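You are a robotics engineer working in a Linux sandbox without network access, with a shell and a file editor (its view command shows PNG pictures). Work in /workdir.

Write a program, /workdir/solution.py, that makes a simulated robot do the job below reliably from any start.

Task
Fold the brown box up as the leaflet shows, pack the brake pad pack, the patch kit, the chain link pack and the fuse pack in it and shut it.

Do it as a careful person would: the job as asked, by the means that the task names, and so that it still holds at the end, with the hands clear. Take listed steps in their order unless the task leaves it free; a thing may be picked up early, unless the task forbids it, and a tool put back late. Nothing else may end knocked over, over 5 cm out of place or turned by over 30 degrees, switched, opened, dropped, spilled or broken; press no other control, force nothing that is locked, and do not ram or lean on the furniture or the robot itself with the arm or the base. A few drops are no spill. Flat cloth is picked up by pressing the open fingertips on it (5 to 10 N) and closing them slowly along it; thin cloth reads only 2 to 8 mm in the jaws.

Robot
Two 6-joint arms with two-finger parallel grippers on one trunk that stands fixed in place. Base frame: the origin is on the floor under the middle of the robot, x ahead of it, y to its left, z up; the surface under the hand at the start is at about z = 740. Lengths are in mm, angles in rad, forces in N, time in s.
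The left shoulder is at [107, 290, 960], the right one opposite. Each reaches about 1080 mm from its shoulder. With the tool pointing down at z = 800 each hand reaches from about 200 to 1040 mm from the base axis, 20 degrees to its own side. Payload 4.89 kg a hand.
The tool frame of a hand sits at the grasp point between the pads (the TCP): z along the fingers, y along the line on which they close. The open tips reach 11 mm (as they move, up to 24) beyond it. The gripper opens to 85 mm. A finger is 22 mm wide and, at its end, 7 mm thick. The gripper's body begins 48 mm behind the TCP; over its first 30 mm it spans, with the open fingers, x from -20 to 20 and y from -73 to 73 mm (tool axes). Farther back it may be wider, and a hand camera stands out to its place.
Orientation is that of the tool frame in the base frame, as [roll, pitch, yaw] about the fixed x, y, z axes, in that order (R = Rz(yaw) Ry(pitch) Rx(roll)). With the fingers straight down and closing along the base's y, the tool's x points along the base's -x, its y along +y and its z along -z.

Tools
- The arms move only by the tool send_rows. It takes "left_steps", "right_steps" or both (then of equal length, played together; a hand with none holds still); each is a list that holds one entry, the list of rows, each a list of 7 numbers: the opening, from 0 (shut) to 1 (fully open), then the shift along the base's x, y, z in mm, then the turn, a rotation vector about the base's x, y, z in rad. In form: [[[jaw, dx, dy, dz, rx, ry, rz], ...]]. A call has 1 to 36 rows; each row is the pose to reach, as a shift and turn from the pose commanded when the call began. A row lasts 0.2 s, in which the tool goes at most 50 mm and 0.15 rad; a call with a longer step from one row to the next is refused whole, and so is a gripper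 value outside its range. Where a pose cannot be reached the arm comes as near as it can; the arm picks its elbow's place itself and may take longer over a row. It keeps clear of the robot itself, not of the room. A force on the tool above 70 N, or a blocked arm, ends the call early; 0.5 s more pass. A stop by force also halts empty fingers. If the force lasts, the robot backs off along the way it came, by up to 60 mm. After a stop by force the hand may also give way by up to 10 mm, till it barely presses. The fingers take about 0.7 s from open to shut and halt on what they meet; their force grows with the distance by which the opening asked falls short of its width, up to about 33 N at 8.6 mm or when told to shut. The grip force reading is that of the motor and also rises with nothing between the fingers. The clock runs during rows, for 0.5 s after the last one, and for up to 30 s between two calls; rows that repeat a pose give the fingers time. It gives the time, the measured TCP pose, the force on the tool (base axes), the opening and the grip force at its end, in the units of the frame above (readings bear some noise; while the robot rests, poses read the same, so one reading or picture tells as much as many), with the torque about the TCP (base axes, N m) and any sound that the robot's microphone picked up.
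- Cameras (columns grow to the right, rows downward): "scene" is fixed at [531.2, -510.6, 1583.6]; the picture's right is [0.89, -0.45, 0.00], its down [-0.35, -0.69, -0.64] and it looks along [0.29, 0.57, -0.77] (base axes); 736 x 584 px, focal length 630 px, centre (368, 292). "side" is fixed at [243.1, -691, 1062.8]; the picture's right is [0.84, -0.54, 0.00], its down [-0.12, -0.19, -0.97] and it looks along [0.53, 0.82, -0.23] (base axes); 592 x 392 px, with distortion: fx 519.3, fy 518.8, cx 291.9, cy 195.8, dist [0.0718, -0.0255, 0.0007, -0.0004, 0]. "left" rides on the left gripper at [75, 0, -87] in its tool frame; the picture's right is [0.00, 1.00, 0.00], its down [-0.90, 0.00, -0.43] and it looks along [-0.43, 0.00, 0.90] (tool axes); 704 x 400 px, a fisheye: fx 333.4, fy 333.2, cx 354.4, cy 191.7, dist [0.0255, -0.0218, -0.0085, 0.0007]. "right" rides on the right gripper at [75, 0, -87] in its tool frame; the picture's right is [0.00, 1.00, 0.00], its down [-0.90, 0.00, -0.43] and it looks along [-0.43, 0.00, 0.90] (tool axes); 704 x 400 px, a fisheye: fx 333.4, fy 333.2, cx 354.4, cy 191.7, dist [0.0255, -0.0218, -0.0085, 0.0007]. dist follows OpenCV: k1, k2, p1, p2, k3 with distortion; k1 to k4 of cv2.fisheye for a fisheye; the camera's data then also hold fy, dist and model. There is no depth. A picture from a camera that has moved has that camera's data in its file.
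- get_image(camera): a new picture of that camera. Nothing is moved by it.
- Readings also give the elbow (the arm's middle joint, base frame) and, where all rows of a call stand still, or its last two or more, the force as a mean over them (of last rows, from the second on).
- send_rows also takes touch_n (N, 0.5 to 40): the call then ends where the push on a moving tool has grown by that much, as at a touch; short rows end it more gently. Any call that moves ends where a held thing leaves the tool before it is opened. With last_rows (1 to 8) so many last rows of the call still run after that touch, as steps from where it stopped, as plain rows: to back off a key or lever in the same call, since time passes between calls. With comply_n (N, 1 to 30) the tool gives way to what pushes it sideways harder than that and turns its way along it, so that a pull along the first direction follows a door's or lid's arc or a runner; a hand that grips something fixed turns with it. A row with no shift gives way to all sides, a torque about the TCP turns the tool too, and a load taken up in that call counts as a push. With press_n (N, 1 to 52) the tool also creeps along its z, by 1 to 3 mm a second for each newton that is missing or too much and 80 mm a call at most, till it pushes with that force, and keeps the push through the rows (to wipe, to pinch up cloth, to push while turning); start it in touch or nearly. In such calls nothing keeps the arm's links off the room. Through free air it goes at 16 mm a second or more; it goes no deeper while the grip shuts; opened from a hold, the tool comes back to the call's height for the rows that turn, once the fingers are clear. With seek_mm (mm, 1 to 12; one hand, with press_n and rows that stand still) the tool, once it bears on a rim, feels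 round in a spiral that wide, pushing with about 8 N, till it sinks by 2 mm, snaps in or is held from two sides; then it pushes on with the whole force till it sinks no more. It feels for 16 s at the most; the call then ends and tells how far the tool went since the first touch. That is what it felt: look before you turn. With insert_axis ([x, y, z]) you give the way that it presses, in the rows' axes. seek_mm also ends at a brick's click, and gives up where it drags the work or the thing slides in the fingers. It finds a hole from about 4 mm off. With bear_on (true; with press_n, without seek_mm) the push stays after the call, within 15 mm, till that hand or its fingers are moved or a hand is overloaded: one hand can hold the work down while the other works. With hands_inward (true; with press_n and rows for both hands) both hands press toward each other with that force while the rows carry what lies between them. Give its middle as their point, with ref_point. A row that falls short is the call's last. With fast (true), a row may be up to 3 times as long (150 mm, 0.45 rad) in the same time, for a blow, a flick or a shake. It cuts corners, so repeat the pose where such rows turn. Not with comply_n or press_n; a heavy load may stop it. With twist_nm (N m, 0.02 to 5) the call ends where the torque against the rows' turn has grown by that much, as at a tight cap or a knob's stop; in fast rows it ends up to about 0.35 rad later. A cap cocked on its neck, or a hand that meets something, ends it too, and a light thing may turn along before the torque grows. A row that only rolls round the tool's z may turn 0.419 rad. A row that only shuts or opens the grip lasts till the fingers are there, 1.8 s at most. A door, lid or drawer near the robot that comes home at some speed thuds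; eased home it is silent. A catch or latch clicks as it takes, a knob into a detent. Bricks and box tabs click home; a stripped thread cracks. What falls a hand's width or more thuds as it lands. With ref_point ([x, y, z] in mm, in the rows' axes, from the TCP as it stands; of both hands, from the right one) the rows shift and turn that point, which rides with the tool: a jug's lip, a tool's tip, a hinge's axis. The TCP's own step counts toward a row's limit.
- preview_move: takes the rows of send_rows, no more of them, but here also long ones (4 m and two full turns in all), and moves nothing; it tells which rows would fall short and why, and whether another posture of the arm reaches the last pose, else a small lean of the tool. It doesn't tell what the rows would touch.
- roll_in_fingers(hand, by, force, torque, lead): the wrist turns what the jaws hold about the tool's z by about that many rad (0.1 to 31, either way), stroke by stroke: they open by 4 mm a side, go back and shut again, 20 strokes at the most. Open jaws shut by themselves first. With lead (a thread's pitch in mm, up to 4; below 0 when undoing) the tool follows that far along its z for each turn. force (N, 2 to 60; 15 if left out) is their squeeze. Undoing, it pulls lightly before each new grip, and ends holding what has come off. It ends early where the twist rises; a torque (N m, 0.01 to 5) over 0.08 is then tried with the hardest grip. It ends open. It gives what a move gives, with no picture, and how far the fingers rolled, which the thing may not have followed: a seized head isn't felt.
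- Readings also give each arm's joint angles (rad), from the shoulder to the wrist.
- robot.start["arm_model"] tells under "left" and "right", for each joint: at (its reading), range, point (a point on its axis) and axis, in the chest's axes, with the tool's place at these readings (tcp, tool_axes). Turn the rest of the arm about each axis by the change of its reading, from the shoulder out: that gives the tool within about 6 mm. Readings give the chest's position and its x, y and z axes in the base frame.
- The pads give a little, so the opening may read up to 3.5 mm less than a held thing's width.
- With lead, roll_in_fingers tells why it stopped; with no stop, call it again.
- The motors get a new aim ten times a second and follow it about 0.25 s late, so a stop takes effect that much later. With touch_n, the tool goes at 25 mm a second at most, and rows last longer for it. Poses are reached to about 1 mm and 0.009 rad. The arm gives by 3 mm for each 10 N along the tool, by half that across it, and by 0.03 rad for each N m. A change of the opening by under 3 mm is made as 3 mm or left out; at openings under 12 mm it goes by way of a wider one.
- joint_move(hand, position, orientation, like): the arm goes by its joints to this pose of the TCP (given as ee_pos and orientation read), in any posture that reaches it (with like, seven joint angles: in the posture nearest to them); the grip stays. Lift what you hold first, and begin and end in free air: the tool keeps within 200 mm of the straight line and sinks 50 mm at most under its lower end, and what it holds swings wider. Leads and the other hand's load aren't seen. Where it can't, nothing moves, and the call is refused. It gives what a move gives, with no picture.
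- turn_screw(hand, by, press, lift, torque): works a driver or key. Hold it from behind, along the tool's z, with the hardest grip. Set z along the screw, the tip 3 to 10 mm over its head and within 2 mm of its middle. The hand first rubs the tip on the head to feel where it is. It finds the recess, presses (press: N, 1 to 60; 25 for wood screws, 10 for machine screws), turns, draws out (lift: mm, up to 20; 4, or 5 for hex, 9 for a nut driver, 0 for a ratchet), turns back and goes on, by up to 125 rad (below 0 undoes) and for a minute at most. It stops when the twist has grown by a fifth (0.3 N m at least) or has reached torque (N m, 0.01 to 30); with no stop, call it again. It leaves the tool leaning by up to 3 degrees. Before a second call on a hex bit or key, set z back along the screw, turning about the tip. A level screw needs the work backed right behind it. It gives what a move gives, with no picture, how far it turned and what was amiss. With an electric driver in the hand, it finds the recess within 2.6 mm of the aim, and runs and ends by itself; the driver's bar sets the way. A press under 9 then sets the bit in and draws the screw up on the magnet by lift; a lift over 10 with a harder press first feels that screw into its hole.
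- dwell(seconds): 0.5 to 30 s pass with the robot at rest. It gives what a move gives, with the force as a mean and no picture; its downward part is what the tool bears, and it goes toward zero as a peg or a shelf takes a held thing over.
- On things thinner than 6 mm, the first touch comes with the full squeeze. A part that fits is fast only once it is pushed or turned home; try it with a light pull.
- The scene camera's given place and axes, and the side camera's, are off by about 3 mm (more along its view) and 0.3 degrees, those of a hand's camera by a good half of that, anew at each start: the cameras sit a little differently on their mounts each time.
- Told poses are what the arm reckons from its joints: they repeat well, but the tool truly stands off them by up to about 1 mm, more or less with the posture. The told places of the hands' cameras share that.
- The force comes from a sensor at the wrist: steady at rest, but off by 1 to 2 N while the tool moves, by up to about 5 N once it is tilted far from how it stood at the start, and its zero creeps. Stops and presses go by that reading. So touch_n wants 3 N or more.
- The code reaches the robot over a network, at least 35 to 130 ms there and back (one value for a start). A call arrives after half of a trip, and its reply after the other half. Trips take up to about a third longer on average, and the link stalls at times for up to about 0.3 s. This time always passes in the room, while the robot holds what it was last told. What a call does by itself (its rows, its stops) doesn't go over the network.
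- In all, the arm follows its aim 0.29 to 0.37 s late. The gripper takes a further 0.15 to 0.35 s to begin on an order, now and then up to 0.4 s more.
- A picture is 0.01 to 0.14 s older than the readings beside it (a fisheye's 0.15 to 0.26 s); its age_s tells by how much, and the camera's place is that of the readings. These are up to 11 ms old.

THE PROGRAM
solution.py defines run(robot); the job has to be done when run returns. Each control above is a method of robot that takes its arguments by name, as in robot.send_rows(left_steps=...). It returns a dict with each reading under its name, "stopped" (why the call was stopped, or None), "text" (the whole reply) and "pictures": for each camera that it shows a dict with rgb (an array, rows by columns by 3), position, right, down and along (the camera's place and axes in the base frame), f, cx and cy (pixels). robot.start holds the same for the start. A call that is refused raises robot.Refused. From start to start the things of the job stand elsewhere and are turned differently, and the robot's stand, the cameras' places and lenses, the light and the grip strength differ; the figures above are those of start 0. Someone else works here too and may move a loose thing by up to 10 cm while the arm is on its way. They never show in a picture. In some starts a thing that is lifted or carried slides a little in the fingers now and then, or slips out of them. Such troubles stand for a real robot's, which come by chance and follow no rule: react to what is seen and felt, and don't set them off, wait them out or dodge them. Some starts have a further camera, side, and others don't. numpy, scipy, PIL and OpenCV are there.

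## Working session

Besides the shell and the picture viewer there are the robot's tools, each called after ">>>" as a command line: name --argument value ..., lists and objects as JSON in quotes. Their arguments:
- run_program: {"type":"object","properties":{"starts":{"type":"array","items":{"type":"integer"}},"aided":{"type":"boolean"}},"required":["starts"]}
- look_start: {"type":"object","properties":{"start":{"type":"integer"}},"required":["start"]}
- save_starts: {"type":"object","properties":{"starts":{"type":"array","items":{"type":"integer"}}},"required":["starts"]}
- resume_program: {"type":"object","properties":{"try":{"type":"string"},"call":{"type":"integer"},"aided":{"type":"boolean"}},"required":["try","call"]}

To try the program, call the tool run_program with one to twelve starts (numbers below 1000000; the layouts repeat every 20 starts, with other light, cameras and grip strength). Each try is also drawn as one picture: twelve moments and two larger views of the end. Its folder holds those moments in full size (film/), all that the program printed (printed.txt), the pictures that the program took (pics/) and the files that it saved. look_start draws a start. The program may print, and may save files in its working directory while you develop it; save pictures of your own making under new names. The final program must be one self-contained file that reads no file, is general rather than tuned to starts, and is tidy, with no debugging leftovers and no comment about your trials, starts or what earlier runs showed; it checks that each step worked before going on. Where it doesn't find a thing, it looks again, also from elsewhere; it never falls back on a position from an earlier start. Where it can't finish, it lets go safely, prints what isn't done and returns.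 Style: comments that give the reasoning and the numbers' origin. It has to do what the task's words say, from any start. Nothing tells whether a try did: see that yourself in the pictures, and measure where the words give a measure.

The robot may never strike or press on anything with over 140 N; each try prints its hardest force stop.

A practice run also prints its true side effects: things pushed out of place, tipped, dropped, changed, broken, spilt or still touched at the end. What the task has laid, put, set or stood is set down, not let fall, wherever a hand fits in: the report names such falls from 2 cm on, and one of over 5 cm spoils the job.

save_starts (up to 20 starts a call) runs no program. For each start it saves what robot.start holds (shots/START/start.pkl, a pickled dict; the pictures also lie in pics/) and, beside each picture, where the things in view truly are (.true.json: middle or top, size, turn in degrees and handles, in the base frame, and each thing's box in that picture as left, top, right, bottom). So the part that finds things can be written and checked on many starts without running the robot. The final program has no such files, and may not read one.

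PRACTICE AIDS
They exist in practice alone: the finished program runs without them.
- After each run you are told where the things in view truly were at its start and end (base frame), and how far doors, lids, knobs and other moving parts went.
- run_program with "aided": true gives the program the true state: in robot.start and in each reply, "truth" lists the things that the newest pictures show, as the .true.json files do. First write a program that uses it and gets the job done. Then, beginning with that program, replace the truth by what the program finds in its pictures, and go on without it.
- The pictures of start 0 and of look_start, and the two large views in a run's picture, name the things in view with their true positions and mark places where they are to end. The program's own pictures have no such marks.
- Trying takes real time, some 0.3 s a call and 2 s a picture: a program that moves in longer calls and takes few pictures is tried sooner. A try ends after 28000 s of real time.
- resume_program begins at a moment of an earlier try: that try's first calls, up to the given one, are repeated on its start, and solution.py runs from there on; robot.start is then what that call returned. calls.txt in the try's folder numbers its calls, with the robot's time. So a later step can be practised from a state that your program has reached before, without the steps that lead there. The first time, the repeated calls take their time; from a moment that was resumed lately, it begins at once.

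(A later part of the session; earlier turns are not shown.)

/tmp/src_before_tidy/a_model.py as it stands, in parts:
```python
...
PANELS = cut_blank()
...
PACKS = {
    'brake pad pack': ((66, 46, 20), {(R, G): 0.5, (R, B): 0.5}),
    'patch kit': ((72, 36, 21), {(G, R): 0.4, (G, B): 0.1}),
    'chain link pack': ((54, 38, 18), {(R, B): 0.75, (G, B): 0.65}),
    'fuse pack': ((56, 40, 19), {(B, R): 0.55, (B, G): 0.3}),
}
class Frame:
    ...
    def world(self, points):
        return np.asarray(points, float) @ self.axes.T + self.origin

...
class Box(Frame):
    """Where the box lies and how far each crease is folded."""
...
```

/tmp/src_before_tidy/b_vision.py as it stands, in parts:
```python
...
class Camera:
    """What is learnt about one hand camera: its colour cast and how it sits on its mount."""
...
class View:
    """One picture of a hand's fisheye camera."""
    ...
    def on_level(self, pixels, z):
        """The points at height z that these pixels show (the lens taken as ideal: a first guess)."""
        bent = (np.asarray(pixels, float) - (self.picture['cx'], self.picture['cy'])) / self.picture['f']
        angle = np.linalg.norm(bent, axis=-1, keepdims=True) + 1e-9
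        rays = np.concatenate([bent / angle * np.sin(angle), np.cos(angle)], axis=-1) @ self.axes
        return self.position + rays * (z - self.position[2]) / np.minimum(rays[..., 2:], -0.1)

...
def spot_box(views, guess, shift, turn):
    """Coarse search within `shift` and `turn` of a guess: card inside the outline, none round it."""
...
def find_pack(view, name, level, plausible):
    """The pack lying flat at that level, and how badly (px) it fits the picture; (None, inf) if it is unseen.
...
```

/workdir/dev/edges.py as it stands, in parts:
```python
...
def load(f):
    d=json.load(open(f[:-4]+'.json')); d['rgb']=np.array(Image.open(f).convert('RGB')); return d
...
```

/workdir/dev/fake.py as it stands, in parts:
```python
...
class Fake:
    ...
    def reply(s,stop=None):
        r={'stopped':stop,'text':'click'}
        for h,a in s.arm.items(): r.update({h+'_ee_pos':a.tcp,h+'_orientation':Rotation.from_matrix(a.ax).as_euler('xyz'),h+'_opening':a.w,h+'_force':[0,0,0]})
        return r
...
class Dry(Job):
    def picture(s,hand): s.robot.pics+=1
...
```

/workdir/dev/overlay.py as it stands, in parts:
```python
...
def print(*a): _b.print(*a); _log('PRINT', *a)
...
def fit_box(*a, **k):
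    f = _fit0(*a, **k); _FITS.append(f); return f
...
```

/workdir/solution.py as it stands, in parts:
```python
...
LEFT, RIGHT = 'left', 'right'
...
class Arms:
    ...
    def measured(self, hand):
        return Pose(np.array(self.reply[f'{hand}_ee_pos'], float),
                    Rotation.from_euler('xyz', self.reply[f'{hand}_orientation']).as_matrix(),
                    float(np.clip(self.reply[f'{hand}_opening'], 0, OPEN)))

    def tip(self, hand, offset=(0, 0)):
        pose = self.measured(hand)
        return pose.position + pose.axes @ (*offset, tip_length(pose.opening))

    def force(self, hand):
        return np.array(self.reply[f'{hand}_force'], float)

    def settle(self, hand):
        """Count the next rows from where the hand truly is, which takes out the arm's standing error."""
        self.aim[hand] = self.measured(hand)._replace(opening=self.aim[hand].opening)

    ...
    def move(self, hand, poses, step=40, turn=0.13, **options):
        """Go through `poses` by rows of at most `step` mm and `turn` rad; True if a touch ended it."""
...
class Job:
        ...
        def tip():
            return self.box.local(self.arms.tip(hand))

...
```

View /tmp/pk.png

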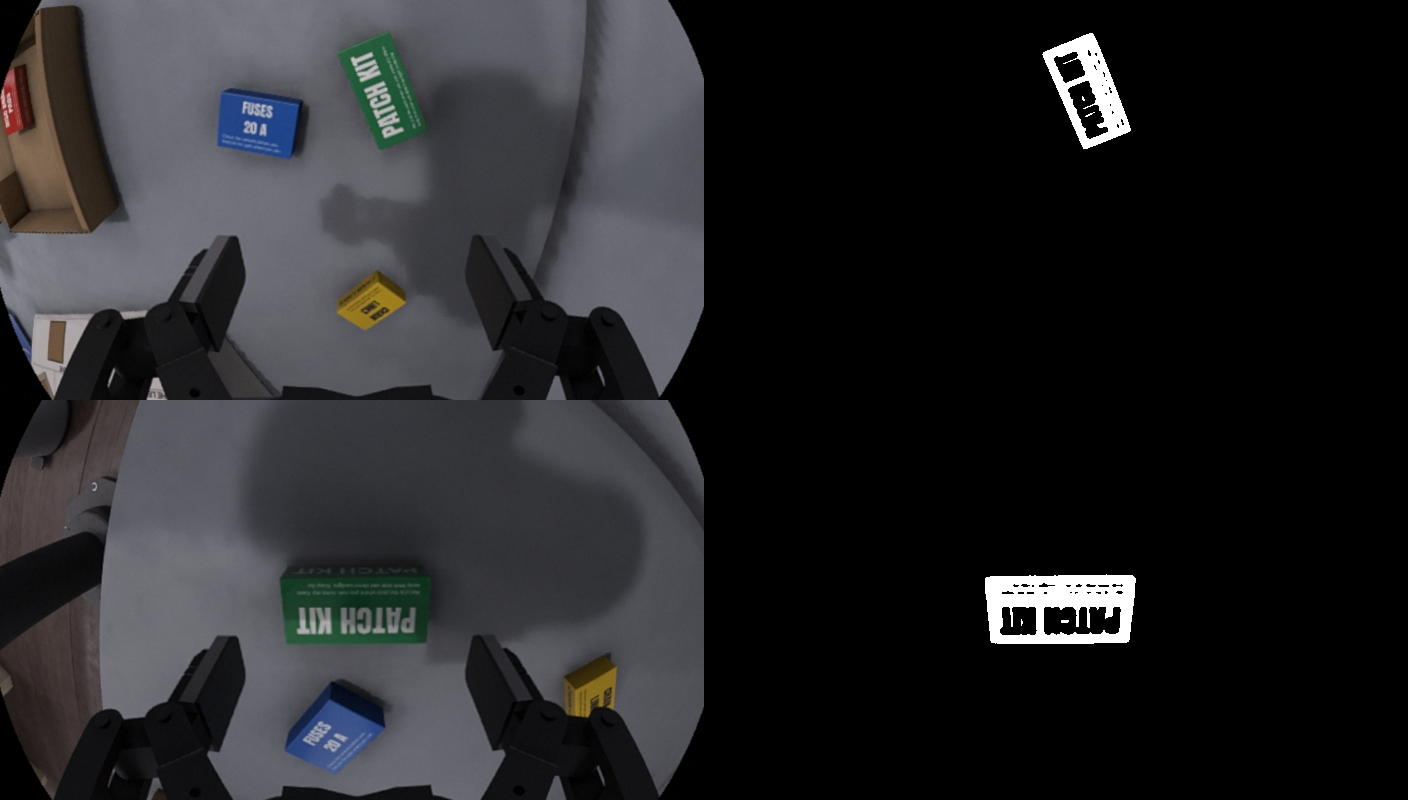

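```bash
cd /workdir && cat runs/041_start105/printed.txt | cut -c1-250; cat > dev/close.py <<'E'
import sys; sys.path[:0]=['.','dev']
from edges import *
def one(r):
    fs=[f for f in sorted(glob.glob(r+'/pics/*_left.png')) if not f.split('/')[-1].startswith('000')]
    cam=Camera(load(fs[0])); out=[]
    for f in fs[14:]:
        d=json.load(open(f[:-4]+'.json')); z=d['position'][2]
        if not (z<916 or 970<z<985): continue
        v=View(load(f),cam); aim=v.on_level((354,260 if z<916 else 140),750)
        c=[(math.dist(p.origin[:2],aim[:2]),e,k) for k in PACKS for p,e in [find_pack(v,k,740,lambda m:math.dist(m[:2],aim[:2])<60)] if p is not None]
        if c: out.append(('close' if z<916 else 'mid',min(c)[2],round(min(c)[1],2),r[-4:],f.split('/')[-1][:3]))
    return out
if __name__=='__main__':
    from multiprocessing import Pool
    A=sum(Pool(2).map(one,sorted(glob.glob('runs/04[136]_*'))),[])
    for kind in('close','mid'):
        for k in PACKS:
            e=sorted([(a[2],a[3]+':'+a[4]) for a in A if a[:2]==(kind,k)],reverse=True)
            print(kind,k,len(e),'median',e[len(e)//2][0],' '.join('%.1f(%s)'%x for x in e[:9]))
E
python3 dev/close.py; python3 - <<'E'
import sys; sys.path[:0]=['.','dev']
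from edges import *
for r,b in (('runs/046_start5039',(465,-54,4)),):
    B=Box((b[0],b[1],740),b[2]); print('near wing edge x',B.world((-133,-230,0)).round(), 'table edge 325')
fs=sorted(glob.glob('runs/046_start5020/pics/*_left.png')); v=View(load(fs[-1]),Camera(load(fs[1])))
for y in (150,163,167,172,185): print(y,v.picture['rgb'][y,300:420].mean(axis=0).round(),(v.colour[y,300:420,1]-v.colour[y,300:420,0]).mean().round(2),(v.colour[y,300:420,1]-v.colour[y,300:420,2]).mean().round(2))
E
```

```text
fold the near side: the right hand was stopped: stopped in row 12 (left hand): the force on the tool passed its limit at 70 N (the readings are from after the stop); the commanded pose is now the measured one
latch the inner wall: the inner wall has jammed between the fingers
pack the brake pad pack: the brake pad pack has been moved
The box is folded, packed and shut.
close brake pad pack 33 median 0.66 2.0(t101:324) 1.1(t103:276) 0.9(t106:284) 0.9(5023:271) 0.9(5039:304) 0.8(t119:340) 0.8(t100:303) 0.8(5020:274) 0.7(t119:325)
close patch kit 42 median 0.76 2.8(5020:334) 2.8(5020:349) 2.8(5020:320) 2.7(5020:364) 2.7(5020:290) 2.7(5020:305) 2.3(t118:286) 2.1(t108:290) 1.9(5028:288)
close chain link pack 35 median 0.81 1.7(t114:354) 1.6(5034:319) 1.1(t111:318) 1.0(5023:340) 1.0(t101:370) 0.9(5037:360) 0.9(t117:330) 0.9(t103:326) 0.9(t105:365)
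close fuse pack 34 median 0.58 1.0(5034:348) 1.0(t101:386) 0.9(t102:337) 0.9(5032:363) 0.8(t118:333) 0.8(t114:384) 0.8(t117:347) 0.8(t100:395) 0.7(t119:420)
mid brake pad pack 59 median 0.38 1.0(5033:281) 1.0(t113:282) 0.9(t101:334) 0.9(t105:321) 0.9(5029:340) 0.8(t109:327) 0.8(t105:311) 0.7(t119:354) 0.7(t103:289)
mid patch kit 99 median 0.35 1.6(t110:331) 1.6(t103:291) 1.6(t110:314) 1.4(5023:285) 1.3(t103:307) 1.3(t110:301) 1.3(t102:301) 1.2(t104:288) 1.2(t118:297)
mid chain link pack 72 median 0.49 1.1(t106:328) 1.0(5033:330) 0.9(t103:324) 0.9(5023:338) 0.8(t107:317) 0.8(5029:388) 0.8(5034:329) 0.8(t114:365) 0.7(5031:318)
mid fuse pack 79 median 0.42 1.3(t104:322) 1.1(5039:352) 1.0(t119:418) 1.0(t110:372) 0.9(5028:332) 0.9(t108:334) 0.8(t103:368) 0.8(t111:347) 0.8(5032:375)
near wing edge x [ 348. -293.  740.] table edge 325
150 [40. 41. 44.] 0.01 0.0
163 [28. 28. 30.] 0.02 0.03
167 [22. 29. 27.] 0.18 0.13
172 [32. 38. 36.] 0.17 0.13
185 [49. 74. 60.] 0.41 0.29
```

```bash
cd /workdir && python3 - <<'E'
import sys; sys.path[:0]=['.','dev']
from edges import *
r='runs/046_start5039'
fs=[f for f in sorted(glob.glob(r+'/pics/*_right.png')) if not f.split('/')[-1].startswith('000')]
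cam=Camera(load(fs[0]))
folds={'near side':89,'far side':89,'front wall':90,'wall top':80,'inner wall':100,**{k:90 for k in PANELS if 'ear' in k.split()}}
for f in fs[9:14]:
    v=View(load(f),cam); g=Box((460,-53,740),2,folds); fit=fit_box([v],spot_box([v],g,60,12),{})
    print(f[-13:],v.position.round(),fit.box.origin.round(),round(fit.box.yaw,1),round(fit.share,2),'wing edge',fit.box.world((-133,-230,0))[0].round())
r='runs/041_start105'
fs=[f for f in sorted(glob.glob(r+'/pics/*_right.png')) if not f.split('/')[-1].startswith('000')]
cam=Camera(load(fs[0]))
for f in fs[4:8]:
    v=View(load(f),cam); g=Box((470,119,740),2); fit=fit_box([v],spot_box([v],g,60,12),{})
    print(f[-13:],v.position.round(),fit.box.origin.round(),round(fit.box.yaw,1),round(fit.share,2),'side edge',fit.box.world((-145.5,-10,0))[0].round())
E
```

```text
121_right.png [ 326. -290. 1008.] [457. -51. 740.] 2.9 0.59 wing edge 335.0
128_right.png [ 422. -285. 1007.] [455. -52. 740.] 2.7 0.69 wing edge 333.0
200_right.png [ 375. -461. 1009.] [462. -52. 740.] 3.8 0.83 wing edge 345.0
214_right.png [ 365. -309. 1108.] [461. -52. 740.] 4.0 0.8 wing edge 344.0
220_right.png [ 376. -460. 1009.] [463. -53. 740.] 3.8 0.83 wing edge 345.0
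039_right.png [ 360. -108. 1007.] [477. 119. 740.] -0.4 0.98 side edge 332.0
046_right.png [ 362. -112. 1008.] [477. 119. 740.] -0.4 0.92 side edge 331.0
062_right.png [ 363. -131. 1107.] [480. 120. 740.] -0.2 0.99 side edge 335.0
069_right.png [ 366. -112. 1008.] [481. 119. 740.] -0.2 0.91 side edge 335.0
```

```bash
cd /workdir && sed -n 160,190p runs/046_start5039/calls.txt | awk '{printf "%s:%s:%s  ", $1,$2,$4} END{print ""}'; echo; sed -n 30,58p runs/041_start105/calls.txt | awk '{printf "%s:%s:%s  ", $1,$2,$4} END{print ""}'; ls runs/046_start5039/film runs/041_start105/film | tr '\n' ' '
```

```text
160:439.2:send_rows  161:442.9:send_rows  162:444.8:send_rows  163:444.8:get_image  164:448.6:send_rows  165:450.9:send_rows  166:453.4:send_rows  167:455.8:send_rows  168:456.9:send_rows  169:458.0:send_rows  170:459.3:send_rows  171:460.7:send_rows  172:462.0:send_rows  173:465.3:send_rows  174:469.2:send_rows  175:469.2:get_image  176:469.3:get_image  177:471.9:send_rows  178:476.0:send_rows  179:479.6:send_rows  180:481.6:send_rows  181:481.6:get_image  182:485.4:send_rows  183:487.7:send_rows  184:490.2:send_rows  185:492.5:send_rows  186:493.6:send_rows  187:494.7:send_rows  188:496.6:send_rows  189:501.7:send_rows  190:504.3:dwell  

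30:58.0:get_image  31:59.8:send_rows  32:63.7:send_rows  33:67.3:send_rows  34:69.1:send_rows  35:69.2:get_image  36:72.1:send_rows  37:74.4:send_rows  38:77.2:send_rows  39:79.4:send_rows  40:81.1:send_rows  41:84.0:send_rows  42:85.2:send_rows  43:86.5:send_rows  44:89.3:send_rows  45:93.2:send_rows  46:93.3:get_image  47:93.3:get_image  48:95.4:send_rows  49:99.2:send_rows  50:102.9:send_rows  51:104.7:send_rows  52:104.8:get_image  53:107.8:send_rows  54:110.0:send_rows  55:112.6:send_rows  56:114.9:send_rows  57:116.3:send_rows  58:117.3:send_rows  
runs/041_start105/film: 00_0s.png 01_34s.png 02_64s.png 03_99s.png 04_144s.png 05_209s.png 06_265s.png 07_375s.png 08_523s.png 09_688s.png 10_766s.png 11_894s.png  runs/046_start5039/film: 00_0s.png 01_30s.png 02_74s.png 03_100s.png 04_154s.png 05_197s.png 06_284s.png 07_358s.png 08_502s.png 09_625s.png 10_816s.png 11_878s.png 
```

```bash
cd /workdir && cat /tmp/final_v2.py > solution.py && cat >> solution.py <<'E'


def run(robot):
    job = Job(robot); A = job.arms
    A.aim[RIGHT] = A.aim[RIGHT]._replace(opening=0)
    def say(w): print(w, A.tip(RIGHT).round(1), A.force(RIGHT), A.force(LEFT), A.measured(RIGHT).opening)
    say('after call')
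    p = A.aim[RIGHT]
    def to(dx, dz): return p._replace(position=p.position + (dx, 0, dz))
    A.move(RIGHT, [to(-2, 6), to(-35, 6)]); A.settle(RIGHT); say('back')
    print(A.move(RIGHT, [to(-35, -8)], step=2, touch_n=4)); say('down')
    print(A.move(RIGHT, [to(10, -8)], step=1.5, touch_n=5)); say('table edge')
    A.move(RIGHT, [to(-35, -8), to(-35, 8), to(-5, 8)], step=10); A.settle(RIGHT)
    print(A.move(RIGHT, [to(-5, -6)], step=1, touch_n=4)); say('top')
E
```

```text
(no output)
```

>>> resume_program --try "046_start5039" --call 170

```text
start 5039: the program ran to its end; ended at 472 s after 5 calls; force stops 1, the hardest at 70 N; side effects: spares box lid is still touched; picture: runs/047_start5039/film.png
truly, at the start (base frame, mm): brown box middle [484.0, 29.0, 741.0], turned -144.0 degrees; brake pad pack middle [406.0, 308.0, 750.0], turned -26.0 degrees; brown box inside top [485.0, 27.0, 743.0], turned -144.0 degrees; patch kit middle [569.0, 318.0, 750.0], turned 33.0 degrees; chain link pack middle [576.0, 397.0, 749.0], turned -172.0 degrees; fuse pack middle [716.0, 310.0, 749.0], turned -85.0 degrees; brown box front wall middle [419.0, 119.0, 741.0], turned to -0.0 degrees (shut 90.0, open 0.0); brown box right side middle [386.0, -42.0, 741.0], turned to 0.0 degrees (shut 90.0, open 0.0); brown box back wall middle [549.0, -61.0, 741.0], turned to -0.0 degrees (shut 90.0, open 0.0); brown box left side middle [582.0, 100.0, 741.0], turned to 0.0 degrees (shut 90.0, open 0.0); brown box wall top middle [402.0, 141.0, 741.0], turned to -0.0 degrees (shut 90.0, open 0.0); brown box right front ear middle [320.0, 49.0, 741.0], turned to -0.0 degrees (shut 90.0, open 0.0); brown box right back ear middle [451.0, -132.0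, 741.0], turned to 0.0 degrees (shut 90.0, open 0.0); brown box left front ear middle [516.0, 191.0, 741.0], turned to -0.0 degrees (shut 90.0, open 0.0); brown box inner wall middle [386.0, 164.0, 741.0], turned to -0.0 degrees (shut 90.0, open 0.0); brown box left back ear middle [647.0, 10.0, 741.0], turned to 0.0 degrees (shut 90.0, open 0.0)
truly, at the end (base frame, mm): brown box middle [461.0, -54.0, 742.0], turned -176.0 degrees; brake pad pack middle [406.0, 308.0, 750.0], turned -26.0 degrees; brown box inside top [462.0, -55.0, 743.0], turned -176.0 degrees; patch kit middle [569.0, 318.0, 750.0], turned 33.0 degrees; chain link pack middle [576.0, 397.0, 749.0], turned -172.0 degrees; fuse pack middle [716.0, 310.0, 749.0], turned -85.0 degrees; brown box lid middle [477.0, -270.0, 741.0], turned to 0.0 degrees (shut 90.0, open 0.0); brown box right lid wing middle [367.0, -282.0, 742.0], turned to 0.8 degrees (shut 90.0, open 0.0); brown box left lid wing middle [588.0, -266.0, 742.0], turned to 0.4 degrees (shut 90.0, open 0.0); brown box lid flap middle [485.0, -372.0, 742.0], turned to 0.4 degrees (shut 90.0, open 0.0); brown box back wall middle [470.0, -165.0, 742.0], turned to -0.0 degrees (shut 90.0, open 0.0); brown box left back ear middle [536.0, -132.0, 766.0], turned to 89.8 degrees (shut 90.0, open 0.0); brown box right back ear middle [399.0, -142.0, 766.0], turned to 89.7 degrees (shut 90.0, open 0.0); brown box left side middle [558.0, -47.0, 766.0], turned to 90.4 degrees (shut 90.0, open 0.0); brown box right side middle [365.0, -61.0, 766.0], turned to 90.3 degrees (shut 90.0, open 0.0); brown box inner wall middle [456.0, 26.0, 766.0], turned to 86.0 degrees (shut 90.0, open 0.0)
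truly, parts that move: brown box front wall turns from 90 (shut) to 0 (open) degrees: -0 at the start, -0.2 to 90.6 on the way, 89.4 at the end; brown box right side turns from 90 (shut) to 0 (open) degrees: 0 at the start, 0 to 151.1 on the way, 90.3 at the end; brown box back wall turns from 90 (shut) to 0 (open) degrees: -0 at the start, -0.2 to 0.5 on the way, -0 at the end; brown box left side turns from 90 (shut) to 0 (open) degrees: 0 at the start, 0 to 152.8 on the way, 90.4 at the end; brown box wall top turns from 90 (shut) to 0 (open) degrees: -0 at the start, -0.9 to 94.7 on the way, 93.2 at the end; brown box right front ear turns from 90 (shut) to 0 (open) degrees: -0 at the start, -46 to 152.2 on the way, 89.6 at the end; brown box right back ear turns from 90 (shut) to 0 (open) degrees: 0 at the start, -46 to 152.3 on the way, 89.7 at the end; brown box left front ear turns from 90 (shut) to 0 (open) degrees: -0 at the start, -51.9 to 152.6 on the way, 89.6 at the end
after call [ 332.4 -291.1  739.5] [ 0.   0.9 -0.3] [-1.4  0.9  4.4] 0.0
back [ 299.  -291.   745.1] [ 0.6  0.7 -0.7] [-0.5  0.4  2.2] 0.0
False
down [ 299.  -290.8  743.7] [0.8 0.8 0. ] [-0.3  0.3  2.2] 0.0
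True
table edge [ 318.1 -291.1  738. ] [-1.4  0.4 -0.3] [ 0.5 -1.  -0.6] 0.0
True
top [ 318.1 -291.2  733.2] [-1.4  0.9  0.1] [ 0.4 -0.4 -0.9] 0.0
```

```bash
cd /workdir && ./mk final && cmp solution.py /tmp/final_v2.py && echo restored
```

```text
restored
```

```bash
cd /workdir && cat /tmp/final_v2.py > solution.py && cat >> solution.py <<'E'


def run(robot):
    job = Job(robot); A = job.arms
    A.aim[RIGHT] = A.aim[RIGHT]._replace(opening=0)
    def say(w):
        print(w, A.tip(RIGHT).round(1), A.force(RIGHT), A.reply['right_joint angles'],
              [l[:230] for l in A.reply['text'].split('\n') if not re.match(r'(left|right)_|t:|chest|right joints', l)])
    say('after call')
    p = A.aim[RIGHT]
    def to(dx, dz): return p._replace(position=p.position + (dx, 0, dz))
    A.move(RIGHT, [to(0, 12)]); A.settle(RIGHT); say('up')
    for dx in (0, -8):
        A.move(RIGHT, [to(dx, 8)]); A.settle(RIGHT)
        A.move(RIGHT, [to(dx, -4)], step=1, touch_n=3); say('table top')
        A.move(RIGHT, [to(dx, 8)]); A.settle(RIGHT)
    for dx in (-20, -35):
        A.move(RIGHT, [to(dx, 8)]); say('out'); A.settle(RIGHT)
        A.move(RIGHT, [to(dx, -6)], step=2, touch_n=4); say('down')
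        A.move(RIGHT, [to(dx, 8)]); A.settle(RIGHT)
E
```

```text
(no output)
```

>>> resume_program --try "046_start5039" --call 170

```text
start 5039: the program ran to its end; ended at 478 s after 13 calls; force stops 1, the hardest at 70 N; side effects: spares box lid is still touched; picture: runs/048_start5039/film.png
truly, at the start (base frame, mm): brown box middle [484.0, 29.0, 741.0], turned -144.0 degrees; brake pad pack middle [406.0, 308.0, 750.0], turned -26.0 degrees; brown box inside top [485.0, 27.0, 743.0], turned -144.0 degrees; patch kit middle [569.0, 318.0, 750.0], turned 33.0 degrees; chain link pack middle [576.0, 397.0, 749.0], turned -172.0 degrees; fuse pack middle [716.0, 310.0, 749.0], turned -85.0 degrees; brown box front wall middle [419.0, 119.0, 741.0], turned to -0.0 degrees (shut 90.0, open 0.0); brown box right side middle [386.0, -42.0, 741.0], turned to 0.0 degrees (shut 90.0, open 0.0); brown box back wall middle [549.0, -61.0, 741.0], turned to -0.0 degrees (shut 90.0, open 0.0); brown box left side middle [582.0, 100.0, 741.0], turned to 0.0 degrees (shut 90.0, open 0.0); brown box wall top middle [402.0, 141.0, 741.0], turned to -0.0 degrees (shut 90.0, open 0.0); brown box right front ear middle [320.0, 49.0, 741.0], turned to -0.0 degrees (shut 90.0, open 0.0); brown box right back ear middle [451.0, -132.0, 741.0], turned to 0.0 degrees (shut 90.0, open 0.0); brown box left front ear middle [516.0, 191.0, 741.0], turned to -0.0 degrees (shut 90.0, open 0.0); brown box inner wall middle [386.0, 164.0, 741.0], turned to -0.0 degrees (shut 90.0, open 0.0); brown box left back ear middle [647.0, 10.0, 741.0], turned to 0.0 degrees (shut 90.0, open 0.0)
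truly, at the end (base frame, mm): brown box middle [461.0, -54.0, 742.0], turned -176.0 degrees; brake pad pack middle [406.0, 308.0, 750.0], turned -26.0 degrees; brown box inside top [462.0, -55.0, 743.0], turned -176.0 degrees; patch kit middle [569.0, 318.0, 750.0], turned 33.0 degrees; chain link pack middle [576.0, 397.0, 749.0], turned -172.0 degrees; fuse pack middle [716.0, 310.0, 749.0], turned -85.0 degrees; brown box lid middle [477.0, -270.0, 741.0], turned to 0.0 degrees (shut 90.0, open 0.0); brown box left lid wing middle [588.0, -266.0, 742.0], turned to 0.4 degrees (shut 90.0, open 0.0); brown box right lid wing middle [367.0, -282.0, 742.0], turned to 0.8 degrees (shut 90.0, open 0.0); brown box lid flap middle [485.0, -372.0, 742.0], turned to 0.3 degrees (shut 90.0, open 0.0); brown box back wall middle [470.0, -165.0, 742.0], turned to -0.0 degrees (shut 90.0, open 0.0); brown box left back ear middle [536.0, -132.0, 766.0], turned to 89.8 degrees (shut 90.0, open 0.0); brown box right back ear middle [399.0, -142.0, 766.0], turned to 89.7 degrees (shut 90.0, open 0.0); brown box left side middle [558.0, -47.0, 766.0], turned to 90.4 degrees (shut 90.0, open 0.0); brown box right side middle [365.0, -61.0, 766.0], turned to 90.3 degrees (shut 90.0, open 0.0); brown box inner wall middle [456.0, 26.0, 766.0], turned to 86.0 degrees (shut 90.0, open 0.0)
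truly, parts that move: brown box front wall turns from 90 (shut) to 0 (open) degrees: -0 at the start, -0 to -0 on the way, -0 at the end; brown box right side turns from 90 (shut) to 0 (open) degrees: 0 at the start, 0 to 90.3 on the way, 90.3 at the end; brown box back wall turns from 90 (shut) to 0 (open) degrees: -0 at the start, -0.1 to -0 on the way, -0 at the end; brown box left side turns from 90 (shut) to 0 (open) degrees: 0 at the start, 0 to 90.4 on the way, 90.4 at the end; brown box wall top turns from 90 (shut) to 0 (open) degrees: -0 at the start, -0 to -0 on the way, -0 at the end; brown box right front ear turns from 90 (shut) to 0 (open) degrees: -0 at the start, -0 to -0 on the way, -0 at the end; brown box right back ear turns from 90 (shut) to 0 (open) degrees: 0 at the start, 0 to 89.7 on the way, 89.7 at the end; brown box left front ear turns from 90 (shut) to 0 (open) degrees: -0 at the start, -0 to -0 on the way, -0 at the end
after call [ 332.4 -291.1  739.5] [ 0.   0.9 -0.3] [-0.017, 0.136, 0.0, 2.712, 2.843, 1.573, -0.091] ['stops so far: 1, the hardest at 70 N', 'stopped in row 4 (right hand): the force on the tool passed its limit at 70 N (the readings are from after the stop); the commanded pose is now the measured one']
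up [ 331.7 -291.6  751.1] [-0.3  1.  -0.3] [-0.019, 0.072, 0.0, 2.705, 2.773, 1.571, -0.093] ['stops so far: 1, the hardest at 70 N']
table top [ 332.8 -291.   739.4] [0.2 1.1 0.2] [-0.017, 0.136, 0.0, 2.71, 2.845, 1.571, -0.091] ['stops so far: 1, the hardest at 70 N', "stopped in row 12 (right hand): the force on the tool changed by as much as was asked; the commanded pose now lies on the row's line, as far along as the tool got"]
table top [ 324.4 -291.6  739.5] [-0.5  0.4  0.2] [-0.021, 0.122, 0.0, 2.733, 2.852, 1.571, -0.094] ['stops so far: 1, the hardest at 70 N', "stopped in row 11 (right hand): the force on the tool changed by as much as was asked; the commanded pose now lies on the row's line, as far along as the tool got"]
out [ 313.5 -290.9  747.5] [-0.1  1.4  0.5] [-0.019, 0.054, 0.0, 2.754, 2.805, 1.571, -0.093] ['stops so far: 1, the hardest at 70 N']
down [ 312.4 -291.4  733.2] [-0.3  1.1  0. ] [-0.019, 0.14, 0.0, 2.766, 2.902, 1.571, -0.094] ['stops so far: 1, the hardest at 70 N']
out [ 298.3 -291.   747.9] [-0.6  1.3  0.1] [-0.021, 0.021, 0.0, 2.791, 2.808, 1.571, -0.094] ['stops so far: 1, the hardest at 70 N']
down [ 298.1 -291.   746.8] [-0.4  2.   0.1] [-0.021, 0.026, 0.0, 2.791, 2.813, 1.571, -0.094] ["right hand out of reach, approached as far as the arm can: row 3 (row 3: the arm would meet the robot's body; short by 5.0 mm and 0.0 rad)", 'stops so far: 1, the hardest at 70 N']
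```

```bash
cd /workdir && ./mk final && cmp solution.py /tmp/final_v2.py && echo restored
```

```text
restored
```

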